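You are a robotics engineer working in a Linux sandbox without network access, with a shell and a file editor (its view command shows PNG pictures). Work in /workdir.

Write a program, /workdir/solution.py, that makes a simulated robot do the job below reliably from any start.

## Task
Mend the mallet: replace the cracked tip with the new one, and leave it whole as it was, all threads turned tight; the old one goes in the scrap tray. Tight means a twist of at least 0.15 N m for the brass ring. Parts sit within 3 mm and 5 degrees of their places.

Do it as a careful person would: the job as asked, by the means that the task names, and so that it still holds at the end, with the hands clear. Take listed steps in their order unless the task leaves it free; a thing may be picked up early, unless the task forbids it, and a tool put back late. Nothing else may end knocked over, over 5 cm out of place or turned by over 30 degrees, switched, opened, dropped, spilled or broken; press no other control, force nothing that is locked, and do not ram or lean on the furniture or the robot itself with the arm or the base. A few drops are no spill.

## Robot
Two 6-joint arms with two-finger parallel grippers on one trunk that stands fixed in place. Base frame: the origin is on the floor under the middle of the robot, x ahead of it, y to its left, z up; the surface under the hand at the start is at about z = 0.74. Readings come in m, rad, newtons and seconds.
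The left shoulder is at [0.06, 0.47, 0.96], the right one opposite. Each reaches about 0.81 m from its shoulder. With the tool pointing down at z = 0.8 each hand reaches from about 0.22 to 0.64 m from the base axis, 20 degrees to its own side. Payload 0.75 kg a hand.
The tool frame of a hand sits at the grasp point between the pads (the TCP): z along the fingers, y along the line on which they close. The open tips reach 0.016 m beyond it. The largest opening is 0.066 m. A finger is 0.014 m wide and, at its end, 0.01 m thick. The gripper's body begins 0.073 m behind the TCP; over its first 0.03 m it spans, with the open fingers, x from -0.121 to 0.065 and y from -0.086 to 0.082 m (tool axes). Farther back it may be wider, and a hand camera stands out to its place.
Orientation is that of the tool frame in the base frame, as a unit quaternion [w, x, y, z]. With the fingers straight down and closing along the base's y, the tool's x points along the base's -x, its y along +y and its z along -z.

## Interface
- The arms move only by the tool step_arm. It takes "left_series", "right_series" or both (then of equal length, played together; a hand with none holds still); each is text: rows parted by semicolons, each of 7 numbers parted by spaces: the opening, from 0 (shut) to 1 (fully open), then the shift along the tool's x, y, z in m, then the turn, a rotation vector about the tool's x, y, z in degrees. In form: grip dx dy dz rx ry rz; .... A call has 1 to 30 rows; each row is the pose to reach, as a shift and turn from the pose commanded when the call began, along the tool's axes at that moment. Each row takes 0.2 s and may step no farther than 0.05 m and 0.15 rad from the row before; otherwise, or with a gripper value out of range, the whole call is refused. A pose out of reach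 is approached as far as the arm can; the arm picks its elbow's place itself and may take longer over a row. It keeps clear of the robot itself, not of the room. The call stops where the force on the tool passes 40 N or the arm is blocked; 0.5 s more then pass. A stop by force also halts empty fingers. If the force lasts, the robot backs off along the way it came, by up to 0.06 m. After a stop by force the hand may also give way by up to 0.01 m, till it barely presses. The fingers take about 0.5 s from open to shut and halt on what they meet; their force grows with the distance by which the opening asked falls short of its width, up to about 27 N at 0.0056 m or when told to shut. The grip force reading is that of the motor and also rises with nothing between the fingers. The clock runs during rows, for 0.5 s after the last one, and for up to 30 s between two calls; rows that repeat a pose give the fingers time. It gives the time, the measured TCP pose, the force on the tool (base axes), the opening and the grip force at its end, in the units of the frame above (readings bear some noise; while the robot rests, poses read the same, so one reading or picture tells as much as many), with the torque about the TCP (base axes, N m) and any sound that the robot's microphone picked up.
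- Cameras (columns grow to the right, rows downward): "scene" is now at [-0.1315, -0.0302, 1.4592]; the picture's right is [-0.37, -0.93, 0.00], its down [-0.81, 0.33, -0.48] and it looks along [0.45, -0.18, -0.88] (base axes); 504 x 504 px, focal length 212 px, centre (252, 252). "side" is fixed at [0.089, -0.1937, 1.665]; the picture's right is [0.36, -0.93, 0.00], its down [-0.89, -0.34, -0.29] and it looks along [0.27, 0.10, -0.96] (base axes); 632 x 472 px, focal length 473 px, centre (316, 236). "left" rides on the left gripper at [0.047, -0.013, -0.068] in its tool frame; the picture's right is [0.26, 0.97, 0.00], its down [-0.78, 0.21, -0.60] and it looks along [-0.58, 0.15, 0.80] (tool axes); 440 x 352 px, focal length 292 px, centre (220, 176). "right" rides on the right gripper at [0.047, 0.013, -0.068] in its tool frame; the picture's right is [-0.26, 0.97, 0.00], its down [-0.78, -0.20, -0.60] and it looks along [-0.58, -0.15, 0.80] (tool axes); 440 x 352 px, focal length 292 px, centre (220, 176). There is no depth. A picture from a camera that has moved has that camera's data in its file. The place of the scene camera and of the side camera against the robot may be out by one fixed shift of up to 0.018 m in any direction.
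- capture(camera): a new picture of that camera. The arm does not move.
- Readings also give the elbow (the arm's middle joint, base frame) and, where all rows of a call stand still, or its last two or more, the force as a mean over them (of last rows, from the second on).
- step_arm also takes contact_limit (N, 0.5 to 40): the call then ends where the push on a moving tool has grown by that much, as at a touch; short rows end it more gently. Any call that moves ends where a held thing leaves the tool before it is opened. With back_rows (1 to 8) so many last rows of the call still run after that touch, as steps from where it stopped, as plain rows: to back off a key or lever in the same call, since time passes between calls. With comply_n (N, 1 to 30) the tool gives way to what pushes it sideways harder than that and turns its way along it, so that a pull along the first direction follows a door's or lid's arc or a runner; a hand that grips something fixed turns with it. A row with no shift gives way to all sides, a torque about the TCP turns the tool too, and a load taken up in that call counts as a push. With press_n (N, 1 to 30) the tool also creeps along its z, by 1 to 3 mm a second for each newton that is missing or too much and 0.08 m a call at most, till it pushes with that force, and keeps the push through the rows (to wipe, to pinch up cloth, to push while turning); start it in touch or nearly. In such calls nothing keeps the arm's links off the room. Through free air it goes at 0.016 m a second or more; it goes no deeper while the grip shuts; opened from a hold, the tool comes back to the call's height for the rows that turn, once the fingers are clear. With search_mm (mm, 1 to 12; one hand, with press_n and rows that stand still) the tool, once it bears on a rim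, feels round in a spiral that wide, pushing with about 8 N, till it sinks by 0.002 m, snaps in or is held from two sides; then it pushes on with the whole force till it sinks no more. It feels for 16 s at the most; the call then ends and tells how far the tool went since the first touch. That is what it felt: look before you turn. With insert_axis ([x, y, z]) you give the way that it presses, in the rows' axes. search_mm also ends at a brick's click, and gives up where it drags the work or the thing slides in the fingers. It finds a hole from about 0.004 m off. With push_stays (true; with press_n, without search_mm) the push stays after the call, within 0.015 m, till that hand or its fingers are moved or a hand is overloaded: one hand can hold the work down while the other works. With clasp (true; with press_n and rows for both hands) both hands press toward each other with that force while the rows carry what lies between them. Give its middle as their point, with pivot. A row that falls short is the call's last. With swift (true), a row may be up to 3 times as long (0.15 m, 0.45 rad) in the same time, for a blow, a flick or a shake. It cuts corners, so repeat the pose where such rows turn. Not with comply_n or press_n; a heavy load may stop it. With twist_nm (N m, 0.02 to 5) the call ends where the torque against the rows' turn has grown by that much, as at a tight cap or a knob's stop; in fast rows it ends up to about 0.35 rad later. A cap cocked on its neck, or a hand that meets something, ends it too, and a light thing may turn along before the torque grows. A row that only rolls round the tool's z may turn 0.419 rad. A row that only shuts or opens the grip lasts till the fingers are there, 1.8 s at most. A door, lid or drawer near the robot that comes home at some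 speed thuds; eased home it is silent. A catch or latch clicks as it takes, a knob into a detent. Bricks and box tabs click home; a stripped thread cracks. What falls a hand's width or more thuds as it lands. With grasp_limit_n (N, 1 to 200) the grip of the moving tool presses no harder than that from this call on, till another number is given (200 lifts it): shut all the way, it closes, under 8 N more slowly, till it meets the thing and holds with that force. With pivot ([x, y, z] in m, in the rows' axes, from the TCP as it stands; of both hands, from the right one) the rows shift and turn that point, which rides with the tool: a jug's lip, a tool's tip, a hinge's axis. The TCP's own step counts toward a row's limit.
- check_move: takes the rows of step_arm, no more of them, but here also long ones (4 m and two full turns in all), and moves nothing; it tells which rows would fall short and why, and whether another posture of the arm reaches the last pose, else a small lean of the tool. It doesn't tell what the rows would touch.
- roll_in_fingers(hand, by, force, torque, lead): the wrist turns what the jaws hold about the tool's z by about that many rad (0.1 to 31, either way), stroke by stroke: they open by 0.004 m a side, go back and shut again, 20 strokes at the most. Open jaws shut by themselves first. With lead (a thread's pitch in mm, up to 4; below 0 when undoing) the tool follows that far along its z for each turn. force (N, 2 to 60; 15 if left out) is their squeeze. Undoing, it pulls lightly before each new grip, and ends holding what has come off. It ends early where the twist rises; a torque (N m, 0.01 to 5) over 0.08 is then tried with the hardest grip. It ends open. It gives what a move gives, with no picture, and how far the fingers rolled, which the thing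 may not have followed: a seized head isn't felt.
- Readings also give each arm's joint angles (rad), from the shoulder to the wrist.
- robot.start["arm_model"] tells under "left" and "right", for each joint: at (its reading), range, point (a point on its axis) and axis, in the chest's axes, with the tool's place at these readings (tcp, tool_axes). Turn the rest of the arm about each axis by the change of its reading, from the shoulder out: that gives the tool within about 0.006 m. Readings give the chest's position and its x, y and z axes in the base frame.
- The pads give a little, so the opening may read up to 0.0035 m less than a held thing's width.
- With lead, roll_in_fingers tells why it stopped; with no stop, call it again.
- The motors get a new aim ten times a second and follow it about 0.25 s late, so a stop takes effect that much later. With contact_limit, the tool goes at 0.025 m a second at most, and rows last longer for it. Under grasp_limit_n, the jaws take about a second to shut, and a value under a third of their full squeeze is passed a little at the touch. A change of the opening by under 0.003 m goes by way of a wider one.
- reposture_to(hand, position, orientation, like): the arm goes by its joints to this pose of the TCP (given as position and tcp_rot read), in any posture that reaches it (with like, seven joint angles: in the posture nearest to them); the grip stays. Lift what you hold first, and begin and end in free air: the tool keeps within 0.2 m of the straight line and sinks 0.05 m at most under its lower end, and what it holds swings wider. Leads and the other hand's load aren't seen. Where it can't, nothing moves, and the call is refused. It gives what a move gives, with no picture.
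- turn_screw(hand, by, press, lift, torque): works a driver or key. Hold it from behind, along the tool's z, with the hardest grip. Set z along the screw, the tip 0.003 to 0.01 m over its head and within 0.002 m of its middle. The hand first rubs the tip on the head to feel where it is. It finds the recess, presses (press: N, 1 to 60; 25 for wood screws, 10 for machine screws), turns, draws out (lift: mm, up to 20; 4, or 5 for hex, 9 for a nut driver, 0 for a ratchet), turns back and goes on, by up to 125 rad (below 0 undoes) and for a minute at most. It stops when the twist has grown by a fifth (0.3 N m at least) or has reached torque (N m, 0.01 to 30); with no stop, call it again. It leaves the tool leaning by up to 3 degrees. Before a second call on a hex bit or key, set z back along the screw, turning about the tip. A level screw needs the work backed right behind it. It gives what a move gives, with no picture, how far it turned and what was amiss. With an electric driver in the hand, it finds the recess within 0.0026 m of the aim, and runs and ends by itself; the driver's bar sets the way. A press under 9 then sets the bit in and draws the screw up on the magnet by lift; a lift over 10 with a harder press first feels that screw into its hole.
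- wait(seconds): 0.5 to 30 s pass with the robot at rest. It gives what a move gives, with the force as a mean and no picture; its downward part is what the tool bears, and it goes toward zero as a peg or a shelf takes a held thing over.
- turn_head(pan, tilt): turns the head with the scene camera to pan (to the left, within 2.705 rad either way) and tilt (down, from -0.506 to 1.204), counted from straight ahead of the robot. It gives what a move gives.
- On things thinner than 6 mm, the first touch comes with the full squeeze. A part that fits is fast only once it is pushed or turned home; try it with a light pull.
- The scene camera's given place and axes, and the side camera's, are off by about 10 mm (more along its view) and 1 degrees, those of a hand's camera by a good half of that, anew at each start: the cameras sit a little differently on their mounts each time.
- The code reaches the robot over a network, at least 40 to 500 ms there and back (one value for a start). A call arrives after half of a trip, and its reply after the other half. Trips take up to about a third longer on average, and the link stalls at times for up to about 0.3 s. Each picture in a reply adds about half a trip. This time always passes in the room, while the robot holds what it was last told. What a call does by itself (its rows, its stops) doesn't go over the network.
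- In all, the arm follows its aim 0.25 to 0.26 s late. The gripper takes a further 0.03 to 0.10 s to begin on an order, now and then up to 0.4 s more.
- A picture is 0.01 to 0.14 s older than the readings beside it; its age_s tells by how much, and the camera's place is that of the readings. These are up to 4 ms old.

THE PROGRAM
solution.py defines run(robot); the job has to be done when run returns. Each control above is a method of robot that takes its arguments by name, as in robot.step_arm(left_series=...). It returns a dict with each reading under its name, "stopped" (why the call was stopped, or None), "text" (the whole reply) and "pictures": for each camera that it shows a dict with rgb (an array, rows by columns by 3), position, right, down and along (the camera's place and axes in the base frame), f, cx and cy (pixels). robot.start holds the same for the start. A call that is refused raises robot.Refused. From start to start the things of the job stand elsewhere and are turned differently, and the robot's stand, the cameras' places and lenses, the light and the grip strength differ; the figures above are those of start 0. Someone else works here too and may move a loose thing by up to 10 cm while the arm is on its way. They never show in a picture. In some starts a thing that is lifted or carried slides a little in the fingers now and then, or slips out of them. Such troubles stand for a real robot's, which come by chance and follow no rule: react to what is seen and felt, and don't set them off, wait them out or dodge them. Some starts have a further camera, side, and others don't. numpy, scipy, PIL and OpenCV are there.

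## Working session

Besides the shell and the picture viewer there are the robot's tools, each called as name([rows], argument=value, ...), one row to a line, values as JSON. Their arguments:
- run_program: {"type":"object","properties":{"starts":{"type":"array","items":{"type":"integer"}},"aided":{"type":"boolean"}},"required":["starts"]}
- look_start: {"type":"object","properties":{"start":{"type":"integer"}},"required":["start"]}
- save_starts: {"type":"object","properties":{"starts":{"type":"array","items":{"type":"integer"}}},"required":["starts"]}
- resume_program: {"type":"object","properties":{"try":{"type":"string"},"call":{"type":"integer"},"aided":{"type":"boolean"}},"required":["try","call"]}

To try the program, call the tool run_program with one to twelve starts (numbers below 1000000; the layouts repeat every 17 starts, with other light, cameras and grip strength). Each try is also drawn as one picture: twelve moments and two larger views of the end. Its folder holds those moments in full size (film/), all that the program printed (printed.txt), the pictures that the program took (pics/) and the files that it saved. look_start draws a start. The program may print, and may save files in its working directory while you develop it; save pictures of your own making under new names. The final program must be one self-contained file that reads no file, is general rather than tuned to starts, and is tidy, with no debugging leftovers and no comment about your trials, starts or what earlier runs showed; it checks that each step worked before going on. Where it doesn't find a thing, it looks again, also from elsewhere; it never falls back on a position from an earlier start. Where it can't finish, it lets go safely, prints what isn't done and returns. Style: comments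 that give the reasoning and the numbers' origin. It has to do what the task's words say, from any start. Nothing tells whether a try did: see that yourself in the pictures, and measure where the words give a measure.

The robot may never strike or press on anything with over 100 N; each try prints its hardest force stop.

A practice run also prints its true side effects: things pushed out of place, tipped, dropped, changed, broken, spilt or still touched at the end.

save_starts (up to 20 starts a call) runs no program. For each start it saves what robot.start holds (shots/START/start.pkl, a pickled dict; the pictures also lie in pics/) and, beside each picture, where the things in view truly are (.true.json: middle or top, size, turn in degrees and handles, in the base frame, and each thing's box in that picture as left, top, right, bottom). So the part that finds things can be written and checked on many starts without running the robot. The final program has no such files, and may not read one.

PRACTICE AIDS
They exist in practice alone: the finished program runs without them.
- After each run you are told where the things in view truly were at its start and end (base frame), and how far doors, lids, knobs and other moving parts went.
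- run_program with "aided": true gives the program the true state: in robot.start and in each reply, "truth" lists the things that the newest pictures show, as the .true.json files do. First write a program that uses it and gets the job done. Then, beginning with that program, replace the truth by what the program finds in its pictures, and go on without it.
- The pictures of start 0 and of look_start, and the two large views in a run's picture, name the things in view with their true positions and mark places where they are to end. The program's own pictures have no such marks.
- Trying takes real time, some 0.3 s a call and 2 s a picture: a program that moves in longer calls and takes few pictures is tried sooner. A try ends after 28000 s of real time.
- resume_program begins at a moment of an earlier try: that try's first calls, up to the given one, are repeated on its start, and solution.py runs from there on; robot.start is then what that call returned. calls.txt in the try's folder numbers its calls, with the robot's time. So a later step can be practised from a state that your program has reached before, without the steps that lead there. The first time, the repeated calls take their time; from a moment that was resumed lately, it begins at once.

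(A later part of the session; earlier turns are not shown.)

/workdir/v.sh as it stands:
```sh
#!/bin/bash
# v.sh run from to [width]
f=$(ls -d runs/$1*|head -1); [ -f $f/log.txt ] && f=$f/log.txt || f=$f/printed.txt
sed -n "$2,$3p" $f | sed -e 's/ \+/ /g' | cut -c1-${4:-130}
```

```bash
cd /workdir; cat src/p1.py
```

```text
"""Mend the mallet: unscrew the brass ring, put the cracked tip in the scrap tray, seat the new
tip and screw the ring tight over it.

The arms' readings are off by millimetres and degrees, and the parts fit within about 1 mm. So the
hand camera is tied to the fingers and to the work board by fitting their outlines, and all work
is planned in the board's frame: origin on the board under the mallet's head, x along the handle,
z up. Sizes are those of the things themselves, measured by their outlines in the hand camera.
"""
import itertools
from dataclasses import dataclass, replace

import cv2
import numpy as np
from scipy.spatial.transform import Rotation

MM = 0.001
DEG = np.pi / 180
UP = np.array([0.0, 0.0, 1.0])


class Setback(Exception):
    """A step did not work out; the job goes on from what a new look shows."""


# ------------------------------------------------------------------------------------ geometry

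def turn(vector):
    return cv2.Rodrigues(np.asarray(vector, float))[0]


def turn_of(matrix):
    return Rotation.from_matrix(matrix[:3, :3]).as_rotvec()


def pose(place=(0, 0, 0), axes=np.eye(3)):
    T = np.eye(4)
    T[:3, :3], T[:3, 3] = axes, place
    return T


def inverse(T):
    return pose(-T[:3, :3].T @ T[:3, 3], T[:3, :3].T)


def apply(T, points):
    return np.asarray(points, float) @ T[:3, :3].T + T[:3, 3]


def unit(vectors):
    return vectors / (np.linalg.norm(vectors, axis=-1, keepdims=True) + 1e-12)


def wrapped(angle):
    return (angle + np.pi) % (2 * np.pi) - np.pi


def raised(T, by):
    return pose(T[:3, 3] + by * UP, T[:3, :3])


def nudged(T, step):
    """T shifted by step[:3] and turned about its own origin by step[3:], in the outer axes."""
    return pose(T[:3, 3] + step[:3], turn(step[3:]) @ T[:3, :3])


def step_to(goal, T):
    return np.r_[goal[:3, 3] - T[:3, 3], turn_of(goal[:3, :3] @ T[:3, :3].T)]


def tilt_of(T):
    return np.arccos(np.clip(T[2, 2], -1, 1))


def spread(shift, angle, axes=np.eye(3)):
    """Covariance of a step, from its deviations in mm and degrees along the given axes."""
    deviations = np.r_[np.broadcast_to(shift, 3) * MM, np.broadcast_to(angle, 3) * DEG]
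    root = np.kron(np.eye(2), axes) * deviations
    return root @ root.T


def box(x, y, z):
    return MM * np.array(list(itertools.product(x, y, z)), float)


def lathe(*profile):
    """Corners of a convex solid turned about z, from (radius, height) pairs in mm."""
    a = np.arange(48) * 2 * np.pi / 48
    return MM * np.vstack([np.c_[r * np.cos(a), r * np.sin(a), np.full(48, z)] for r, z in profile])


# ------------------------------------------------------------------------------- the things (mm)

TABLE_Z = 0.74                                  # from the task
BOARD = box((-170, 250), (-110, 150), (0,))     # its white top
BOARD_THICKNESS = 8 * MM
BLOCK = box((-30, 30), (-30, 30), (0, 16))      # the mallet's head stands loose in it
REST = [box((131.7, 155.8), y, (0, z)) for y, z in
        (((-21.9, 21.9), 20), ((10.5, 21.9), 41.3), ((-21.9, -10.5), 41.3))]
HEAD = lathe((15.8, 16), (15.3, 48), (13, 58))
HANDLE = [lathe(*piece)[:, [2, 0, 1]] + 30.2 * MM * UP for piece in
          (((6.8, 15), (6.8, 60)), ((6.8, 60), (9.35, 120)), ((9.35, 120), (9.35, 183)))]
STUD_TOP = 58 * MM      # the threaded stud on the head
TIP_SEATED = 53 * MM    # heights of the parts' undersides on the mallet
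RING_TIGHT = 50 * MM
RING_FREE = 54.7 * MM   # three turns of thread higher
PITCH = 1.5 * MM
TRAY_FLOOR = 4 * MM


@dataclass(frozen=True, eq=False)
class Part:
    """A loose thing. Its frame lies in the middle of its underside, z along its axis."""
    name: str
    colour: str
    solids: tuple           # convex pieces
    rests: tuple            # (tilt, heading) in degrees of the ways it can lie on a flat
    bore: tuple = ()        # circles that bound the view through its hole
    width: float = 0.0      # across its waist, where it is gripped
    waist: float = 0.0      # height of that place

    @property
    def corners(self):
        return np.vstack(self.solids)

    @property
    def middle(self):
        return self.corners[:, 2].max() / 2 * UP

    def resting(self, tilt, heading, spot):
        """Its pose when it rests on a flat with its middle over the spot."""
        axes = turn(heading * UP) @ turn([0, tilt, 0])
        return pose([*(spot - axes @ self.middle)[:2], spot[2] - (self.corners @ axes[2]).min()], axes)


# A tip is a spigot, a flange and a body; the fingers end 3 mm above its flange. They cover the
# ring's whole height where there is room for that.
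TIP_SOLIDS = (lathe((7.5, 0), (7.5, 5)), lathe((12, 4.7), (12, 8)), lathe((9.5, 8), (9.5, 22.5), (8.4, 24)))
TIP_RESTS = ((0, 0), (180, 0), *((100, heading) for heading in range(0, 360, 30)))
NEW_TIP = Part('new tip', 'gold', TIP_SOLIDS, TIP_RESTS, (), 19 * MM, 17.5 * MM)
OLD_TIP = replace(NEW_TIP, name='cracked tip', colour='grey')
RING = Part('brass ring', 'gold', (lathe((18.35, 0), (18.35, 11.6), (16.3, 14)),),
            ((0, 0), (180, 0), *((90, heading) for heading in range(0, 360, 30))),
            (lathe((13.3, 0)), lathe((10, 11)), lathe((10, 14))), 36 * MM, 4.5 * MM)
RING_ON = replace(RING, bore=())        # on the mallet, a tip fills its bore
TRAY = Part('scrap tray', 'red',
            (np.vstack([lathe((6, 0), (8.5, 21)) + corner for corner in box((-34.2, 34.2), (-34.2, 34.2), (0,))]),),
            tuple((0, heading) for heading in range(0, 90, 15)))
TRAY_WALLS = [box(x, y, (0, 22)) for side in ((-43, -39), (39, 43)) for x, y in ((side, (-43, 43)), ((-43, 43), side))]
RECESS = Part('recess', 'dark', (lathe((8.2, 0)),), ())     # in the stud's top, for the spigot

# Three edges of the finger on the tool's +y side (back, end, front), with y from its pad.
FINGER_EDGES = MM * np.array([[[15.69, 17.5, -20.0], [8.25, 2.32, 16.0]],
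                              [[8.0, -0.26, 16.2], [-1.5, 0.02, 16.05]],
                              [[-1.51, -0.02, 16.0], [-14.38, 3.52, -20.0]]])
FINGER = np.vstack([box((-2, 8.5), (0, 3), (16,)), box((-27, 23), (6.5, 33), (-55,))])
PAD_END = box((-7, 7), (0,), (16,))
PAD_DEPTH = 9.5 * MM    # the tool's z at a gripped waist: 6.5 mm short of the fingers' ends
FULL_OPENING = 66 * MM
DECK = box((-300, 190), (-600, 600), (-500, -125))      # the robot's own, from its chest


def both_fingers(points, opening):
    return [(points + [0, opening / 2, 0]) * [1, side, 1] for side in (1, -1)]


def hand_points(opening):
    """Points on the fingers and on the gripper's body, with the sizes that the task gives."""
    end, root = box((-7, 9), (0, 10), (16,)), box((-27, 25), (5, 35), (-60,))
    finger = np.vstack([end + (root - end) * share for share in np.linspace(0, 1, 9)])
    body = box(np.linspace(-121, 65, 11), np.linspace(-86, 86, 9), (-73, -103))
    camera = box((30, 47, 65), (-30, 0, 30), (-60,))
    return np.vstack(both_fingers(finger, opening)), np.vstack([body, camera])


def pointing_down(place, heading, lean=0.0):
    """A tool pose whose camera looks along the heading; a positive lean tips the fingers that way."""
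    return pose(place, turn(heading * UP) @ turn([0, -lean, 0]) @ np.diag([-1.0, 1, -1]))


class Prism:
    """An upright obstacle: the smallest rectangle round some corners, as high as the highest."""

    def __init__(self, corners):
        self.centre, size, angle = cv2.minAreaRect(corners[:, :2].astype(np.float32))
        self.half, self.axes, self.top = np.array(size) / 2, turn(angle * DEG * UP)[:2, :2], corners[:, 2].max()

    def beside(self, points):
        over = np.abs((points[..., :2] - self.centre) @ self.axes) - self.half
        return np.linalg.norm(np.maximum(over, 0), axis=-1) + np.minimum(over.max(-1), 0)

    def distance(self, points):
        return np.maximum(self.beside(points), points[..., 2] - self.top)
```

```bash
cd /workdir; cat src/p2.py
```

```text
# -------------------------------------------------------------------------------------- vision

class Picture:
    """A camera picture, balanced on its white, with the colour measures that tell things apart."""

    def __init__(self, data):
        rgb = data['rgb'].astype(np.float32)
        self.size = np.array(rgb.shape[1::-1])
        self.f = data['f']
        self.centre = np.array([data['cx'], data['cy']]) - 0.5
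        u, _, vt = np.linalg.svd(np.c_[data['right'], data['down'], data['along']])
        self.told = pose(data['position'], u @ vt)      # the camera's pose by the readings
        self.camera = None                              # its pose on the board, once known

        # The brightest pale area is the board: it gives the colour cast and the exposure.
        soft = cv2.GaussianBlur(rgb, (0, 0), 1.5)
        red, blue = soft[..., 0], soft[..., 2]
        pale = (blue > 0.6 * np.percentile(blue, 99)) & (blue > 0.78 * red) & (soft.max(2) < 250)
        if pale.sum() < 200:
            pale = blue >= np.percentile(blue, 97)
        white = np.maximum(np.median(soft[pale], 0), 1)
        rgb /= white
        r, g, b = cv2.split(rgb)
        self.light = (r + g + b) / 3
        self.dark = (soft / white).max(2) < 0.36
        # Each measure is high on its own colour and falls toward all that lies around it. Blue
        # is about 0.65 of green in wood and 0.25 in brass; green is 0.35 of red in the tray.
        self.measure = {'wood': r - b, 'gold': g - 1.6 * b, 'red': r - 1.6 * g,
                        'grey': -np.minimum(r + np.abs(r - b), 0.9), 'dark': -self.light, 'any': rgb}
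        glare = (3 * g - 2 * r - 1.25 * b > 0.1) & (r - b > 0.3)        # on brass it is lemon
        self.mask = {'gold': (g - 2 * b > 0.02) & (g > 0.55 * r) | glare, 'red': r - 1.8 * g > 0.04,
                     'grey': r + 2 * np.abs(r - b) < 0.62, 'drab': (b > 0.7 * r) & (r < 0.8)}
        # Colours that a part may also show, though other things do too: brass mirrors the wood.
        self.loose_mask = {'gold': (r - b > 0.25 * r + 0.03) & (g > 0.5 * r), 'red': r - 1.4 * g > 0.02,
                           'grey': r + 2 * np.abs(r - b) < 0.8}
        self.hidden = np.zeros(rgb.shape[:2], bool)     # what the fingers cover

    def project(self, points):
        """Pixels of points given in the camera's frame."""
        return self.centre + self.f * points[..., :2] / np.maximum(points[..., 2:], 1e-3)

    def pixels(self, points):
        """Pixels of points given in the board's frame."""
        return self.project(apply(inverse(self.camera), points))

    def on_level(self, pixel, height):
        """The point of the board's frame at this height that the pixel shows."""
        ray = self.camera[:3, :3] @ np.r_[(pixel - self.centre) / self.f, 1]
        return self.camera[:3, 3] + ray * (height - self.camera[2, 3]) / min(ray[2], -0.05)

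    def inside(self, pixels, margin=3):
        return ((pixels >= margin) & (pixels <= self.size - 1 - margin)).all(-1)

    def at(self, image, pixels):
        index = np.clip(np.rint(pixels), 0, self.size - 1).astype(int)
        return image[index[..., 1], index[..., 0]]

    def cover(self, points):
        """Mask of the convex solid with these corners in the camera's frame."""
        image = np.zeros(self.hidden.shape, np.uint8)
        if points[:, 2].min() > 5 * MM:
            hull = cv2.convexHull(np.clip(self.project(points), -2e4, 2e4).astype(np.float32))
            cv2.fillConvexPoly(image, np.rint(hull * 16).astype(np.int32), 1, shift=4)
        return image > 0

    def edges_near(self, colour, pixels, normals, reach):
        """Along each normal, the nearest strong fall of a colour measure, and whether there is one."""
        if not len(pixels):
            return pixels, np.zeros(0, bool)
        t = np.arange(-reach - 2.5, reach + 2.6, 0.5)
        profile = 0
        for aside in (-1, 0, 1):
            line = (pixels + aside * normals[:, ::-1] * [1, -1])[:, None] + t[:, None] * normals[:, None]
            profile += cv2.remap(self.measure[colour], line.astype(np.float32), None, cv2.INTER_LINEAR,
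                                 borderMode=cv2.BORDER_REPLICATE) / 3
        fall, t = profile[:, :-4] - profile[:, 4:], t[2:-2]
        if fall.ndim == 3:
            fall = np.linalg.norm(fall, axis=2)
        peak = np.zeros(fall.shape, bool)
        peak[:, 1:-1] = (fall[:, 1:-1] >= fall[:, :-2]) & (fall[:, 1:-1] > fall[:, 2:])
        # A fall under 0.05 is grain; beyond 0.2, nearness counts for more than strength.
        merit = (peak & (fall > 0.05)) * (np.minimum(fall, 0.2) + 0.2 * fall) * np.exp(-0.5 * (t / reach) ** 2)
        best = np.clip(merit.argmax(1), 1, len(t) - 2)
        a, b, c = (fall[np.arange(len(best)), best + k] for k in (-1, 0, 1))
        offset = t[best] + 0.25 * np.clip((a - c) / np.minimum(a - 2 * b + c, -1e-9), -1, 1)
        return pixels + offset[:, None] * normals, merit.max(1) > 0


def grown(mask, by):
    return cv2.dilate(mask.astype(np.uint8), np.ones((2 * by + 1, 2 * by + 1))) > 0


class Hull:
    """The outline of a convex solid in a picture, sampled every 4 pixels or closer."""

    def __init__(self, picture, to_camera, corners):
        seen = apply(to_camera, corners)
        flat = picture.project(seen)
        order = cv2.convexHull(flat.astype(np.float32), returnPoints=False)[:, 0]
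        self.starts, depth, corners = flat[order], seen[order, 2], corners[order]
        sides = np.roll(self.starts, -1, 0) - self.starts
        self.outward = unit(sides)[:, ::-1] * [1, -1]
        ends = np.r_[0, np.cumsum(np.linalg.norm(sides, axis=1))]
        count = int(np.clip(ends[-1] / 4, 32, 250)) if seen[:, 2].min() > 10 * MM else 0
        along = (np.arange(count) + 0.5) * ends[-1] / max(count, 1)
        i = np.searchsorted(ends, along) - 1
        j = (i + 1) % len(order)
        u = (along - ends[i]) / (ends[i + 1] - ends[i])
        u = (u * depth[i] / (u * depth[i] + (1 - u) * depth[j]))[:, None]       # undo the perspective
        self.points, self.normals = corners[i] * (1 - u) + corners[j] * u, self.outward[i]
        self.pixels = picture.project(apply(to_camera, self.points))

    def distance(self, pixels):
        """How far outside the outline the pixels lie."""
        return (pixels @ self.outward.T - (self.starts * self.outward).sum(1)).max(1)


def silhouette(picture, to_camera, solids, bore=()):
    """Points on the joint outline of the solids and of the view through the bore, and its normals."""
    found = []
    for pieces, side in ((solids, 1), (bore, -1)):
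        hulls = [Hull(picture, to_camera, piece) for piece in pieces]
        for hull in hulls:
            free = np.ones(len(hull.points), bool)
            for other in hulls:
                if other is not hull and len(other.points):
                    free &= side * other.distance(hull.pixels) > 0
            found.append((hull.points[free], side * hull.normals[free]))
    return [np.vstack(column) for column in zip(*found)]


def line_edges(picture, to_camera, lines, count):
    """Points along straight edges, and normals to the left of each as the picture shows it."""
    share = np.linspace(0.03, 0.97, count)[:, None]
    points = np.vstack([a + share * (b - a) for a, b in lines])
    ahead = points + np.repeat([1e-4 * unit(b - a) for a, b in lines], count, 0)
    way = picture.project(apply(to_camera, ahead)) - picture.project(apply(to_camera, points))
    return points, unit(way)[:, ::-1] * [1, -1]


def fit_outline(colour, outlines, to_camera, prior, reaches, step=np.zeros(6)):
    """Find the step that lays model outlines on the edges in one or more pictures.

    outlines: for each picture (picture, edges, hidden); edges(T) gives the model's points and
    their normals when T takes the model to the camera, which to_camera(picture, step) does.
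    The search for edges narrows by the given reaches in pixels. Returns the step, its covariance
    and the share of the points in view that lie within a pixel of an edge.
    """
    for reach in reaches:
        matches, in_view = [], 0
        for picture, edges, hidden in outlines:
            T = to_camera(picture, step)
            points, normals = edges(T)
            seen = apply(T, points)
            pixels = picture.project(seen)
            clear = (seen[:, 2] > 20 * MM) & picture.inside(pixels) & ~picture.at(hidden, pixels)
            points, normals = points[clear], normals[clear]
            # Colour is more blurred than brightness, so the last round takes any contrast.
            targets, found = picture.edges_near(colour if reach >= 2 else 'any', pixels[clear], normals, reach)
            matches.append((picture, points[found], normals[found], targets[found]))
            in_view += clear.sum()

        def misfit(x):
            return np.concatenate([((picture.project(apply(to_camera(picture, x), points)) - targets) * normals).sum(1)
                                   for picture, points, normals, targets in matches])

        for _ in range(4):
            r = misfit(step)
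            J = np.stack([(misfit(step + 1e-6 * e) - r) / 1e-6 for e in np.eye(6)], 1)
            # Far matches are strays and lose their weight; neighbours err alike, hence the 4.
            weight = 1 / (1 + (3 * r / reach) ** 2) ** 2 / (reach / 3) ** 2 / 4
            covariance = np.linalg.inv(J.T @ (weight[:, None] * J) + np.linalg.inv(prior))
            step = step - covariance @ (J.T @ (weight * r) + np.linalg.solve(prior, step))
    return step, covariance, (np.abs(misfit(step)) < 1).sum() / max(in_view, 30)


def board_edges(picture, to_camera):
    """Where wood meets white: the board's rim, the block, the rest and the handle."""
    rim = line_edges(picture, to_camera, [(BOARD[a], BOARD[b]) for a, b in ((0, 2), (2, 3), (3, 1), (1, 0))], 60)
    wood = silhouette(picture, to_camera, [BLOCK, *REST, *HANDLE])
    return [np.vstack(column) for column in zip(rim, wood)]


def fit_board(picture, holder, mount, prior, rough=False):
    """Correct the pose of what holds the camera by the board in the picture."""
    def to_camera(_, step):
        return inverse(nudged(holder, step) @ mount)

    step = np.zeros(6)
    hidden = grown(picture.hidden | picture.dark | picture.mask['gold'] | picture.mask['red'], 4)
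    if rough:
        # The readings may be off by 6 degrees and 2 cm: slide and turn the outline over the picture.
        wood = cv2.GaussianBlur(np.clip(picture.measure['wood'], 0, 0.25), (0, 0), 3)
        slides = np.array(list(itertools.product(np.arange(-69, 70, 3.0), repeat=2)))
        camera, best = holder @ mount, -np.inf
        for roll in np.arange(-6, 7, 3) * DEG:
            T = inverse(camera @ pose(axes=turn(roll * UP)))
            points, normals = board_edges(picture, T)
            pixels = picture.project(apply(T, points)) + slides[:, None]
            fall = picture.at(wood, pixels - 5 * normals) - picture.at(wood, pixels + 5 * normals)
            scores = (fall * picture.inside(pixels) * ~picture.at(hidden, pixels)).sum(1)
            if scores.max() > best:
                best, (right, down) = scores.max(), slides[scores.argmax()] / picture.f
                step = step_to(inverse(T) @ pose(axes=turn([down, -right, 0])) @ inverse(mount), holder)
    hidden = hidden | picture.cover(apply(to_camera(picture, step), HEAD * [1.15, 1.15, 1]))
    return fit_outline('wood', [(picture, lambda T: board_edges(picture, T), hidden)], to_camera, prior,
                       (16, 12, 8, 6, 4, 2.5) if rough else (8, 4, 2.5), step)


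def find_board(picture):
    """The board's pose in the base frame from a far picture, or None. Sets the picture's camera."""
    cell, half = 5 * MM, 64     # a map of the table from above, 0.64 m of it under each trial
    picture.camera = picture.told
    x, y = np.meshgrid(np.arange(-0.2, 1.1, cell), np.arange(-0.9, 0.9, cell))
    pixels = picture.pixels(np.stack([x, y, np.full_like(x, TABLE_Z + BOARD_THICKNESS)], -1))
    whiteness = np.clip(1 - picture.measure['wood'] / 0.12, -1, 1) * ~picture.dark
    table = (picture.at(whiteness, pixels) * picture.inside(pixels)).astype(np.float32)
    grid = np.stack(np.meshgrid(*[np.arange(-half, half + 1) * cell] * 2), -1)
    centre, extent = BOARD.mean(0), np.ptp(BOARD, axis=0)[:2] / 2
    trials = []
    for heading in np.arange(0, 180, 3) * DEG:      # white inside, wood for 3 cm around
        outside = (np.abs(grid @ turn(heading * UP)[:2, :2]) - extent).max(-1)
        pattern = (outside < 0) - 2.0 * ((outside >= 0) & (outside < 30 * MM))
        _, score, _, (i, j) = cv2.minMaxLoc(cv2.matchTemplate(table, pattern.astype(np.float32), cv2.TM_CCORR))
        trials.append((score, heading, x[j + half, i + half], y[j + half, i + half]))
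    fits = []
    for (_, heading, *place), flip in itertools.product(sorted(trials)[-3:], (0, np.pi)):
        board = pose([*place, TABLE_Z + BOARD_THICKNESS], turn((heading + flip) * UP)) @ pose(-centre)
        camera = inverse(board) @ picture.told
        step, _, share = fit_board(picture, np.eye(4), camera, spread((20, 20, 10), (1, 1, 3)))
        fits.append((share, nudged(np.eye(4), step) @ camera))
    share, picture.camera = max(fits, key=lambda fit: fit[0])
    board = picture.told @ inverse(picture.camera)
    level = pose([*board[:2, 3], TABLE_Z + BOARD_THICKNESS], turn(np.arctan2(board[1, 0], board[0, 0]) * UP))
    return level if share > 0.5 else None


def fit_mount(told, views):
    """The hand camera's true pose in the tool frame from (picture, opening) pairs, or None."""
    def finger_edges(picture, opening):
        left, right = both_fingers(FINGER_EDGES, opening)
        return lambda T: line_edges(picture, T, [*left[:, ::-1], *right], 18)

    outlines = [(picture, finger_edges(picture, opening), np.zeros_like(picture.dark)) for picture, opening in views]
    shifts = np.array(list(itertools.product(np.arange(-18, 19, 1.5) * MM, repeat=3)))
    scores = -40 * (shifts ** 2).sum(1)     # of equal fits, the one nearest the told place
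    for picture, edges, _ in outlines:
        points, normals = edges(inverse(told))
        light = cv2.GaussianBlur(np.clip(picture.light, 0.25, 0.55), (0, 0), 2)
        pixels = picture.project(apply(inverse(told), points[::3] - shifts[:, None]))
        scores += (picture.at(light, pixels + 4 * normals[::3]) - picture.at(light, pixels - 4 * normals[::3])).mean(1)
    step, _, share = fit_outline('dark', outlines, lambda _, step: inverse(nudged(told, step)), spread(5, 0.5),
                                 (7, 4, 2.5, 2), np.r_[shifts[scores.argmax()], 0, 0, 0])
    return nudged(told, step) if share > 0.6 else None


def fit_part(part, pictures, guess, prior, reaches=(12, 6, 3, 1.5)):
    """A part's pose on the board near a guess, and the share of its outline that was found."""
    middle = guess @ pose(part.middle)

    def placed(step):
        return nudged(middle, step) @ pose(-part.middle)

    outlines = [(picture, lambda T, picture=picture: silhouette(picture, T, part.solids, part.bore),
                 grown(picture.hidden, 2)) for picture in pictures]
    step, _, share = fit_outline(part.colour, outlines, lambda picture, step: inverse(picture.camera) @ placed(step),
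                                 prior, reaches)
    return placed(step), share


def likeness(part, picture, place, patch=None):
    """Overlap (0 to 1) of the part's silhouette at this pose with a patch of its colour."""
    T = inverse(picture.camera) @ place
    shape = np.any([picture.cover(apply(T, solid)) for solid in part.solids], 0)
    if patch is None:
        patch = picture.mask[part.colour] & grown(shape, 4)
    if part.bore:
        shape &= ~np.all([picture.cover(apply(T, circle)) for circle in part.bore], 0)
    coloured = shape & (patch | picture.loose_mask[part.colour]) & ~picture.hidden
    return coloured.sum() / max(((shape | patch) & ~picture.hidden).sum(), 1)


def sightings(part, picture, floor_at):
    """Poses near the board at which the part may rest, each with a score from 0 to 1, best first."""
    mask = (picture.mask[part.colour] & ~picture.hidden).astype(np.uint8)
    if part.colour == 'grey':       # parts it from the thin shadows that it touches
        mask = cv2.morphologyEx(mask, cv2.MORPH_OPEN, np.ones((5, 5)))
    count, labels, stats, centres = cv2.connectedComponentsWithStats(cv2.morphologyEx(mask, cv2.MORPH_CLOSE, np.ones((3, 3))))
    size, board, found = np.ptp(part.corners, axis=0).mean(), Prism(BOARD), []
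    for blob in range(1, count):
        patch, trials = (labels == blob) & (mask > 0), []
        for level in (0.0, -BOARD_THICKNESS, TRAY_FLOOR, BLOCK[:, 2].max(), TIP_SEATED):
            middle = picture.on_level(centres[blob], level + part.middle[2])
            area = (size * picture.f / np.linalg.norm(middle - picture.camera[:3, 3])) ** 2
            if abs(floor_at(middle) - level) > MM or board.beside(middle) > 0.12 or not 0.2 < stats[blob, 4] / area < 2.5:
                continue
            for tilt, heading in part.rests:
                place = part.resting(tilt * DEG, heading * DEG, np.r_[middle[:2], level])
                trials.append((likeness(part, picture, place, patch) + 0.05 * (tilt == 0), place))
        fits = []
        for score, place in sorted(trials, key=lambda trial: -trial[0])[:3]:
            if score > 0.35:
                place, share = fit_part(part, [picture], place, spread((10, 10, 1), (1, 1, 20)))
                fits.append((likeness(part, picture, place, patch) * np.sqrt(share), place))
        found += sorted(fits, key=lambda fit: -fit[0] - 0.05 * (tilt_of(fit[1]) < 10 * DEG))[:1]
    return sorted(found, key=lambda fit: -fit[0])
```

```bash
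cd /workdir; ls runs | tail -8; wc -l runs/021_start108/log.txt; ./v.sh 021_start108 1 220 150
```

```text
019_start108
020_start1
021_start101
021_start106
021_start108
021_start111
021_start113
021_start117
326 runs/021_start108/log.txt
 12 look#0 <-40.9 1.1 171.1 t178> 0.94 [ 0.4 -1.5 0.7] [ 0.5 -1.1 -3.1] 
 16 look#1 <-41.7 2.1 149.5 t180> 0.95 [-0.1 -0.1 0.2] [ 0.0 0.1 -0.0] 
 16 use left -> None 
 16 survey -> None 
 16 recover -> None 
 16 use left -> None 
 20 look#2 <2.7 -0.3 106.5 t180> 0.99 [ 0.4 -1.1 0.1] [ 0.0 -0.0 -0.1] 
 25 look#3 <1.7 1.9 106.4 t180> 0.96 [0.1 0.3 0.3] [ 0.1 -0.2 0.0] 
 25 on_mallet brass ring [pic,pic] 0.0520 -> <0.4 -0.0 49.6 t1> [0.8571,0.6347] 
 sight scrap tray 0.34<-79.6 30.0 -0.0 t0>
 30 look#4 <-102.3 28.2 141.2 t180> 0.88 [-0.8 -0.7 -0.1] [-0.1 0.0 -0.0] 
 sight scrap tray 0.99<-93.0 23.0 -0.3 t1>
 34 look#5 <-92.4 4.3 139.9 t180> 0.92 [-0.0 -0.2 -0.5] [-0.1 0.0 -0.0] 
 sight scrap tray 0.83<-93.1 23.2 -0.6 t0>
 34 confirm scrap tray (-80 30 10) -> <-93.0 23.1 -0.5 t0> [0.8897,0.8901] 
 34 find scrap tray -> <-93.0 23.1 -0.5 t0> 
 sight new tip 0.67<141.1 -77.5 -0.0 t0>
 40 look#6 <121.8 -77.4 135.7 t180> 0.73 [ 0.6 -0.6 -1.0] [ 0.0 -0.0 -0.0] 
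 sight new tip 0.94<140.1 -78.1 -0.0 t0>
 45 look#7 <140.8 -98.1 137.8 t180> 0.79 [ 0.5 -0.0 -0.1] [-0.2 0.0 0.0] 
 sight new tip 0.94<140.0 -77.7 -0.0 t0>
 45 confirm new tip (141 -77 12) -> <140.3 -77.7 0.1 t3> [0.9415,0.9472] 
 45 find new tip -> <140.3 -77.7 0.1 t3> 
 45 use left -> None 
 58 look#8 <-0.6 0.2 75.6 t180> 0.85 [0.5 0.5 0.5] [-0.1 -0.2 0.0] 
 67 settle <-0.1 -0.3 63.5 t180> [-0.4 0.9 -0.1] 8s bias [-1.4 -2.7 -0.9]
 68 grip_ring 0.0496 2.8000 -> <-0.1 -0.3 49.5 t0> ## brass [ 0 1 57] t1 | crack [ 0 2 65] t1 | tip [140 -78 12] t0 | scrap [-93 23 11] t0 | malle [87
 78 roll -5.60 -> -2.78 twist 0.11 z 64.6 w 35.1
 90 look#9 <0.4 1.0 77.6 t179> 1.00 [-0.5 0.6 0.1] [-0.0 -0.1 -0.0] 
 96 settle <0.6 -0.3 65.2 t180> [0.1 0.2 0.3] 6s bias [-2.4 -1.7 -1.7]
 97 grip_ring 0.0508 2.8000 -> <0.6 -0.3 51.2 t0> ## brass [ 0 2 58] t0 | crack [ 0 2 65] t0 | tip [140 -78 12] t0 | scrap [-93 23 11] t0 | malle [87 
 107 roll -5.60 -> -2.78 twist 0.15 z 66.8 w 35.8
 120 look#10 <-1.8 1.2 78.2 t180> 0.87 [-0.6 0.6 0.1] [-0.0 -0.1 0.1] 
 126 settle <0.5 -0.6 66.5 t180> [-0.5 -0.8 1.3] 6s bias [-2.3 -1.9 -1.9]
 127 grip_ring 0.0525 2.8000 -> <0.5 -0.6 52.5 t0> ## brass [ 0 0 60] t0 | crack [ 0 0 65] t0 | tip [140 -78 12] t0 | scrap [-93 23 11] t0 | malle [87
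 137 roll -5.60 -> -2.79 twist 0.12 z 69.0 w 36.1
 150 look#11 <-2.5 0.9 75.0 t180> 0.98 [-0.3 0.8 0.1] [-0.0 -0.1 -0.0] 
 154 settle <0.5 -0.3 68.2 t180> [-0.1 -0.1 -0.4] 4s bias [-1.6 -2.3 -0.9]
 156 grip_ring 0.0539 2.8000 -> <0.5 -0.3 54.2 t1> ## brass [ 0 0 61] t0 | crack [ 0 0 65] t0 | tip [140 -78 12] t0 | scrap [-93 23 11] t0 | malle [87
 165 roll -5.60 -> -2.80 twist 0.09 z 72.9 w 35.2
 168 ring_is_free -> True 
 171 look#12 <-0.5 0.6 106.1 t180> 0.99 [-0.4 0.3 -0.2] [-0.0 0.0 -0.0] 
 held <0.5 0.3 13.3 t178> 
 179 look#13 <0.5 89.5 46.1 t178> 0.77 [0.1 0.8 0.2] [ 0.1 -0.1 -0.1] 
 held <0.5 0.3 13.6 t178> 
 181 settle <0.9 89.8 21.2 t179> [-0.2 -0.4 0.4] 2s bias [-0.9 -1.8 -1.5]
 183 lower <0.9 89.8 16.2 t179> -> 0.0009 
 188 let_go -> None ## brass [-2 90 7] t0 | crack [ 0 1 65] t0 | tip [140 -78 12] t0 | scrap [-93 23 11] t0 | malle [86 1 29] t0 | board [0.318, 0.219
 188 put_down (0 90 0) [0.0000] -> None 
 188 take_ring_off -> None ## brass [-2 90 7] t0 | crack [ 0 1 65] t0 | tip [140 -78 12] t0 | scrap [-93 23 11] t0 | malle [86 1 29] t0 | board [0.318
 188 use left -> None 
 196 look#14 <-2.5 0.1 104.6 t180> 0.87 [-1.0 0.0 -0.4] [ 0.1 0.0 -0.1] 
 201 look#15 <1.5 -0.6 106.5 t179> 0.96 [-1.5 -0.7 0.0] [-0.0 0.2 -0.1] 
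 201 on_mallet cracked tip [pic,pic] 0.0530 -> <-0.2 0.0 52.7 t0> [0.8165,0.9671] 
 201 plan cracked tip <-0.2 0.0 52.7 t0> (-89 27 4) [0.0000,1.7453,-1.7453,3.1416] [left,right] -> [left,<-0.2 0.1 79.7 t180>] 
 201 use left -> None 
 208 look#16 <0.2 0.4 119.9 t180> 0.92 [ 0.3 -0.1 -0.3] [ 0.0 0.1 -0.1] 
 208 pick cracked tip (-89 27 4) [0.0000,1.7453,-1.7453,3.1416] -> EXC Setback('the cracked tip is not where it was') ## brass [-2 90 7] t0 | crack [ 
 208 scrap_old_tip -> EXC Setback('the cracked tip is not where it was') ## brass [-2 90 7] t0 | crack [ 0 1 65] t0 | tip [140 -78 12] t0 | scrap [-93
Setback: the cracked tip is not where it was.
 213 look#17 <-21.7 -0.6 138.6 t180> 0.91 [-0.0 -0.5 0.0] [-0.0 -0.0 -0.0] 
 213 recover -> None 
 213 use left -> None 
 218 look#18 <0.4 -0.8 102.6 t180> 0.95 [ 0.1 -0.8 -0.1] [ 0.0 -0.0 0.0] 
 223 look#19 <-0.9 0.7 103.0 t180> 0.94 [ 0.3 0.6 -0.0] [ 0.1 -0.1 0.0] 
 223 on_mallet cracked tip [pic,pic] 0.0530 -> <-0.3 0.0 52.8 t0> [0.8482,0.9730] 
 223 plan cracked tip <-0.3 0.0 52.8 t0> (-89 27 4) [0.0000,1.7453,-1.7453,3.1416] [left,right] -> [left,<-0.2 0.0 79.8 t180>] 
 223 use left -> None 
 231 look#20 <0.5 0.4 121.3 t180> 0.91 [-0.1 -0.6 0.0] [-0.0 -0.0 0.0] 
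 237 settle <-1.1 -0.2 79.9 t180> [0.6 0.5 0.5] 4s bias [-1.3 -2.7 -1.6]
 237 look#21 <-0.9 0.0 80.8 t180> 0.84 [-0.4 -0.3 0.4] [-0.0 -0.0 -0.1] 
 241 pick cracked tip (-89 27 4) [0.0000,1.7453,-1.7453,3.1416] -> True ## brass [-2 90 7] t0 | crack [ 2 0 81] t0 | tip [140 -78 12] t0 | scrap [-93 
 245 look#22 <-112.5 22.3 140.3 t180> 0.81 [ 0.2 -0.5 -0.0] [ 0.0 -0.1 0.0] 
 held <-0.9 0.1 27.7 t178> 
 sight scrap tray 0.83<-108.3 21.1 0.2 t0>
 250 look#23 <-109.5 0.3 137.7 t180> 0.74 [-0.3 -0.0 -0.2] [-0.0 0.1 -0.0] 
 held <-2.2 0.1 28.0 t175> 
 sight scrap tray 0.74<-91.7 10.0 -0.4 t0>
 250 confirm scrap tray (-93 23 10) -> None [0.5107,0.4812] 
 254 look#24 <0.4 -0.7 188.0 t180> 0.89 [ 0.9 -0.7 0.0] [ 0.0 -0.1 0.0] 
 held <-3.5 0.1 28.3 t171> 
 sight scrap tray
 257 look#25 <-0.0 -0.9 192.6 t180> 0.97 [-0.0 -0.6 0.2] [-0.1 0.1 -0.1] 
 held <-1.4 0.2 28.0 t176> 
 sight scrap tray 0.87<-92.5 22.4 0.4 t0>
 261 look#26 <-111.7 23.2 141.1 t179> 0.84 [ 0.1 0.4 -0.1] [0.1 0.0 0.0] 
 held <-1.4 0.2 28.0 t176> NOFIT
 sight scrap tray 0.83<-103.9 21.6 -0.6 t0>
 266 look#27 <-104.1 1.2 138.1 t179> 0.75 [-0.5 -0.1 -0.1] [-0.1 -0.0 -0.0] 
 held <-2.1 0.1 28.1 t174> 
 sight scrap tray 0.77<-91.8 10.2 -0.3 t0>
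 266 confirm scrap tray (-92 22 11) -> None [0.5630,0.5561] 
 269 look#28 <-0.7 1.9 188.0 t180> 0.82 [ 0.8 -0.0 -0.3] [-0.2 -0.1 -0.0] 
 held <-1.6 0.0 27.9 t175> 
 sight scrap tray 0.32<-90.9 2.1 -0.0 t0>
 274 look#29 <-111.2 0.7 141.3 t179> 0.66 [ 0.0 -0.4 0.2] [-0.1 0.0 0.0] 
 held <-1.0 0.0 27.6 t177> 
 sight scrap tray 0.64<-103.3 21.5 -0.1 t0>
 278 look#30 <-103.0 0.6 138.8 t180> 0.74 [-0.2 0.1 -0.2] [-0.1 0.0 -0.0] 
 held <-2.0 -0.0 27.8 t174> 
 sight scrap tray 0.73<-91.6 9.2 -0.4 t0>
 278 confirm scrap tray (-91 2 10) -> None [0.5791,0.4654] 
 287 look#31 <-0.1 -1.9 188.7 t180> 0.96 [ 0.7 -0.3 0.3] [-0.0 -0.3 -0.1] 
 held <-3.1 0.2 27.7 t173> 
 sight scrap tray 0.90<-93.7 22.5 -0.2 t0>
 290 look#32 <0.0 -0.6 193.7 t179> 0.89 [-0.6 0.2 0.2] [ 0.1 0.0 -0.0] 
 held <-1.4 0.2 27.9 t176> 
 sight scrap tray
 294 look#33 <139.7 1.4 185.8 t179> 0.78 [-0.1 0.2 0.2] [-0.0 -0.0 -0.0] 
 held <-2.9 0.2 28.2 t172> 
 sight scrap tray
 297 look#34 <140.0 -1.5 190.7 t180> 0.70 [ 0.0 -0.2 -0.1] [-0.0 0.1 -0.1] 
 held <-1.3 0.2 28.0 t176> 
 sight scrap tray
 300 look#35 <139.9 -1.7 190.5 t180> 0.85 [-0.5 0.1 -0.1] [-0.2 0.1 0.1] 
 held <-1.3 0.3 28.1 t176> 
 sight scrap tray
 310 look#36 <139.5 0.3 191.0 t180> 0.75 [-0.0 0.0 0.3] [-0.0 -0.3 -0.1] 
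 held <-1.3 0.3 28.2 t177> 
 sight scrap tray
 313 look#37 <140.2 -0.4 190.9 t180> 0.66 [-0.6 0.5 -0.1] [0.1 0.1 0.0] 
 held <-1.3 0.2 28.1 t177> 
 sight scrap tray
 317 look#38 <-82.2 -0.4 191.3 t180> 0.69 [-0.4 -0.2 0.1] [ 0.0 -0.0 -0.0] 
 held <-1.1 0.2 28.0 t177> 
 sight scrap tray 0.81<-81.3 24.4 -0.4 t0>
 321 look#39 <-79.4 -0.1 188.8 t180> 0.97 [-0.6 -0.5 0.0] [-0.0 0.0 -0.1] 
 held <-1.6 0.1 28.2 t176> 
 sight scrap tray 0.92<-93.0 22.6 -0.4 t0>
 324 look#40 <-80.5 0.5 189.3 t180> 0.37 [ 0.2 0.6 -0.2] [-0.1 0.0 0.1] UNTIED
 held <-1.9 0.1 28.0 t175> 
 sight scrap tray 0.84<-93.4 23.6 -0.6 t0>
 334 look#41 <-81.4 0.5 190.0 t180> 0.84 [-0.8 -0.2 0.3] [-0.0 -0.2 0.0] 
 held <-3.0 0.3 28.0 t173> 
 sight scrap tray 0.35<-94.4 5.6 0.1 t0>
 339 look#42 <-113.9 8.4 139.4 t180> 0.69 [0.1 0.8 0.2] [ 0.1 -0.0 0.1] 
 held <-3.3 0.3 28.3 t171> 
 sight scrap tray 0.58<-105.9 21.5 -0.7 t0>
 343 look#43 <-105.4 1.6 138.9 t180> 0.75 [-0.4 -0.1 -0.2] [-0.1 0.0 -0.0] 
 held <-2.4 0.3 28.3 t174> 
 sight scrap tray 0.73<-91.8 10.5 -0.3 t0>
 343 confirm scrap tray (-94 6 11) -> None [0.4742,0.4640] 
 350 look#44 <-78.4 -1.1 194.4 t179> 0.78 [-0.0 -0.4 0.7] [ 0.0 -0.3 -0.0] 
 held <-3.3 0.5 28.4 t171> 
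 sight scrap tray 0.31<-75.1 5.8 -0.0 t0>
 353 look#45 <-96.5 7.2 137.8 t180> 0.69 [-0.1 0.2 0.2] [0.0 0.0 0.1] 
 held <-3.2 0.5 28.4 t171> 
 sight scrap tray 0.95<-96.4 22.5 -0.1 t0>
 358 look#46 <-95.4 2.0 142.1 t179> 0.75 [-0.0 -0.2 -0.3] [-0.1 0.0 -0.0] 
 held <-2.6 0.6 28.5 t173> 
 sight scrap tray 0.74<-91.4 8.7 -0.6 t0>
 358 confirm scrap tray (-75 6 10) -> <-93.7 23.0 -0.4 t2> [0.8798,0.5118] 
 358 find scrap tray -> <-93.7 23.0 -0.4 t2> 
 362 look#47 <-89.7 29.5 62.0 t173> 0.94 [ 0.5 0.8 -0.2] [ 0.0 -0.0 -0.0] 
 held <-2.4 0.6 28.3 t174> 
 364 settle <-88.9 27.8 37.1 t174> [-1.4 -0.0 -1.2] 2s bias [-0.8 -2.0 -0.9]
 366 lower <-88.9 27.8 32.1 t174> -> 0.0000 
 370 let_go -> None ## brass [-2 90 7] t0 | crack [-89 25 16] t0 | tip [140 -78 12] t0 | scrap [-93 23 11] t0 | malle [86 1 29] t0 | board [0.318, 0.2
 370 put_down (-89 27 4) [0.0000,1.7453,-1.7453,3.1416] -> None 
 377 look#48 <-114.1 22.8 138.7 t180> 0.89 [-0.1 -0.4 0.2] [-0.0 -0.0 0.0] 
 sight scrap tray 0.86<-93.4 23.0 -0.3 t1>
 381 look#49 <-94.6 3.2 137.5 t179> 0.96 [ 0.4 -0.2 -0.2] [-0.1 0.0 0.0] 
 sight scrap tray 0.78<-93.1 23.0 -0.5 t0>
 381 confirm scrap tray (-93 23 10) -> <-92.8 23.2 -1.0 t1> [0.8362,0.8346] 
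 381 find scrap tray -> <-92.8 23.2 -1.0 t1> 
 381 look#50 <-94.6 3.3 137.4 t179> 0.93 [-0.0 0.1 -0.1] [-0.0 0.0 -0.0] 
 381 old_tip_in_tray -> True [1.5976] 
 381 scrap_old_tip -> None ## brass [-2 90 7] t0 | crack [-89 25 16] t0 | tip [140 -78 12] t0 | scrap [-93 23 11] t0 | malle [86 1 29] t0 | board [0.3
 381 use left -> None 
 386 look#51 <0.3 -0.3 103.7 t180> 0.98 [0.6 0.0 0.4] [ 0.1 -0.1 -0.1] 
 391 look#52 <-0.5 -0.7 103.7 t180> 0.93 [ 0.1 0.2 -0.2] [ 0.0 -0.1 0.0] 
 391 on_mallet new tip [pic,pic] 0.0530 -> None [0.3304,0.0427] 
 397 look#53 <118.4 -77.7 137.4 t179> 0.87 [ 0.2 -0.5 -0.5] [ 0.0 0.1 -0.0] 
 sight new tip 0.91<140.7 -78.1 -0.0 t0>
 401 look#54 <140.8 -98.4 137.2 t179> 0.88 [ 1.4 -0.3 -0.3] [-0.2 -0.1 0.0] 
 sight new tip 0.93<140.8 -78.0 -0.0 t0>
 401 confirm new tip (140 -78 12) -> <141.1 -77.8 -0.8 t2> [0.9015,0.9354] 
 401 find new tip -> <141.1 -77.8 -0.8 t2> 
 401 plan new tip <141.1 -77.8 -0.8 t2> (0 0 53) [0.0000] [left,right] -> [left,<140.7 -78.1 26.3 t180>] 
 401 use left -> None 
 407 look#55 <141.8 -78.0 63.4 t180> 0.77 [0.8 0.2 0.2] [-0.0 -0.0 -0.0] 
 407 pick new tip (0 0 53) [0.0000] -> EXC Setback('the new tip is not where it was') ## brass [-2 90 7] t0 | crack [-89 25 16] t0 | tip [217 -76 12] 
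 407 seat_new_tip -> EXC Setback('the new tip is not where it was') ## brass [-2 90 7] t0 | crack [-89 25 16] t0 | tip [217 -76 12] t0 | scrap [-93 23
Setback: the new tip is not where it was.
 416 look#56 <-19.9 -0.7 144.2 t179> 0.91 [-1.5 -0.1 0.0] [0.1 0.1 0.1] 
 416 recover -> None 
 416 use left -> None 
 421 look#57 <1.0 -1.9 105.4 t180> 0.97 [ 0.0 -0.4 0.1] [-0.0 -0.0 -0.0] 
 426 look#58 <0.2 -0.6 105.6 t180> 0.98 [ 0.2 0.5 -0.1] [ 0.1 -0.1 -0.0] 
 426 on_mallet new tip [pic,pic] 0.0530 -> None [0.3519,0.0419] 
 431 look#59 <119.0 -79.2 137.7 t179> 0.88 [ 0.2 -0.4 -0.6] [0.0 0.1 0.0] 
 sight new tip 0.81<217.8 -76.3 -0.0 t0>
 436 look#60 <215.5 -97.1 137.5 t179> 0.85 [-0.9 0.3 0.3] [-0.1 0.1 0.0] 
 sight new tip 0.92<217.0 -76.0 -0.1 t0>
 436 confirm new tip (141 -78 11) -> <217.0 -75.1 -0.9 t3> [0.7846,0.7738] 
 436 find new tip -> <217.0 -75.1 -0.9 t3> 
 436 plan new tip <217.0 -75.1 -0.9 t3> (0 0 53) [0.0000] [left,right] -> [left,<217.1 -76.1 26.4 t180>] 
 436 use left -> None 
 442 look#61 <217.2 -76.9 65.0 t180> 0.71 [0.7 0.4 0.3] [-0.0 -0.1 -0.0] 
 449 settle <216.9 -76.0 25.9 t180> [-0.4 -0.1 -0.6] 5s bias [-1.4 -3.4 3.1]
 449 look#62 <217.1 -75.5 24.8 t180> 0.83 [ 0.6 0.7 -0.5] [-0.1 -0.0 0.0] 
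 453 pick new tip (0 0 53) [0.0000] -> True ## brass [-2 90 7] t0 | crack [-89 25 16] t0 | tip [217 -75 24] t0 | scrap [-93 23 11] t0 | malle [86 1 29
 460 look#63 <3.2 -0.6 128.8 t179> 0.89 [-0.1 -0.2 0.5] [ 0.0 -0.1 0.0] 
 held <0.2 0.1 25.9 t178> 
 460 on_mallet recess [pic] 0.0580 -> <-0.2 0.1 58.0 t0> [0.8000,1.0000] 
 463 settle <1.1 0.0 86.9 t178> [-0.1 0.2 0.3] 1s bias [-1.5 -2.8 -0.2]
 465 lower <1.1 0.0 78.9 t178> -> -0.0001 
 470 let_go -> None ## brass [-2 90 7] t0 | crack [-89 25 16] t0 | tip [ 0 1 65] t0 | scrap [-93 23 11] t0 | malle [86 1 29] t0 | board [0.318, 0.219]
 470 use left -> None 
 474 look#64 <0.0 0.6 105.9 t179> 0.99 [-0.1 -0.4 0.1] [ 0.0 0.0 -0.1] 
 479 look#65 <-0.6 0.5 106.0 t180> 0.94 [ 0.6 0.4 -0.3] [ 0.0 -0.2 -0.0] 
 479 on_mallet new tip [pic,pic] 0.0530 -> <-0.1 0.1 52.3 t0> [0.7870,0.9885] 
 479 seat_new_tip -> None ## brass [-2 90 7] t0 | crack [-89 25 16] t0 | tip [ 0 1 65] t0 | scrap [-93 23 11] t0 | malle [86 1 29] t0 | board [0.318, 
 479 use left -> None 
 482 look#66 <-1.4 -0.2 102.5 t180> 0.93 [-0.9 -0.1 -0.1] [ 0.0 -0.0 -0.0] 
 488 look#67 <-1.6 -1.2 103.1 t180> 0.95 [-0.8 -1.2 0.1] [-0.1 0.0 0.1] 
 488 on_mallet brass ring [pic,pic] 0.0527 -> None [0.2710,0.6781] 
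 488 use left -> None 
 491 look#68 <1.2 -0.1 107.0 t180> 0.98 [ 0.6 -0.1 0.0] [-0.1 -0.0 0.0] 
 496 look#69 <1.0 -0.1 106.4 t180> 0.95 [0.1 0.4 0.2] [ 0.0 -0.1 -0.0] 
```

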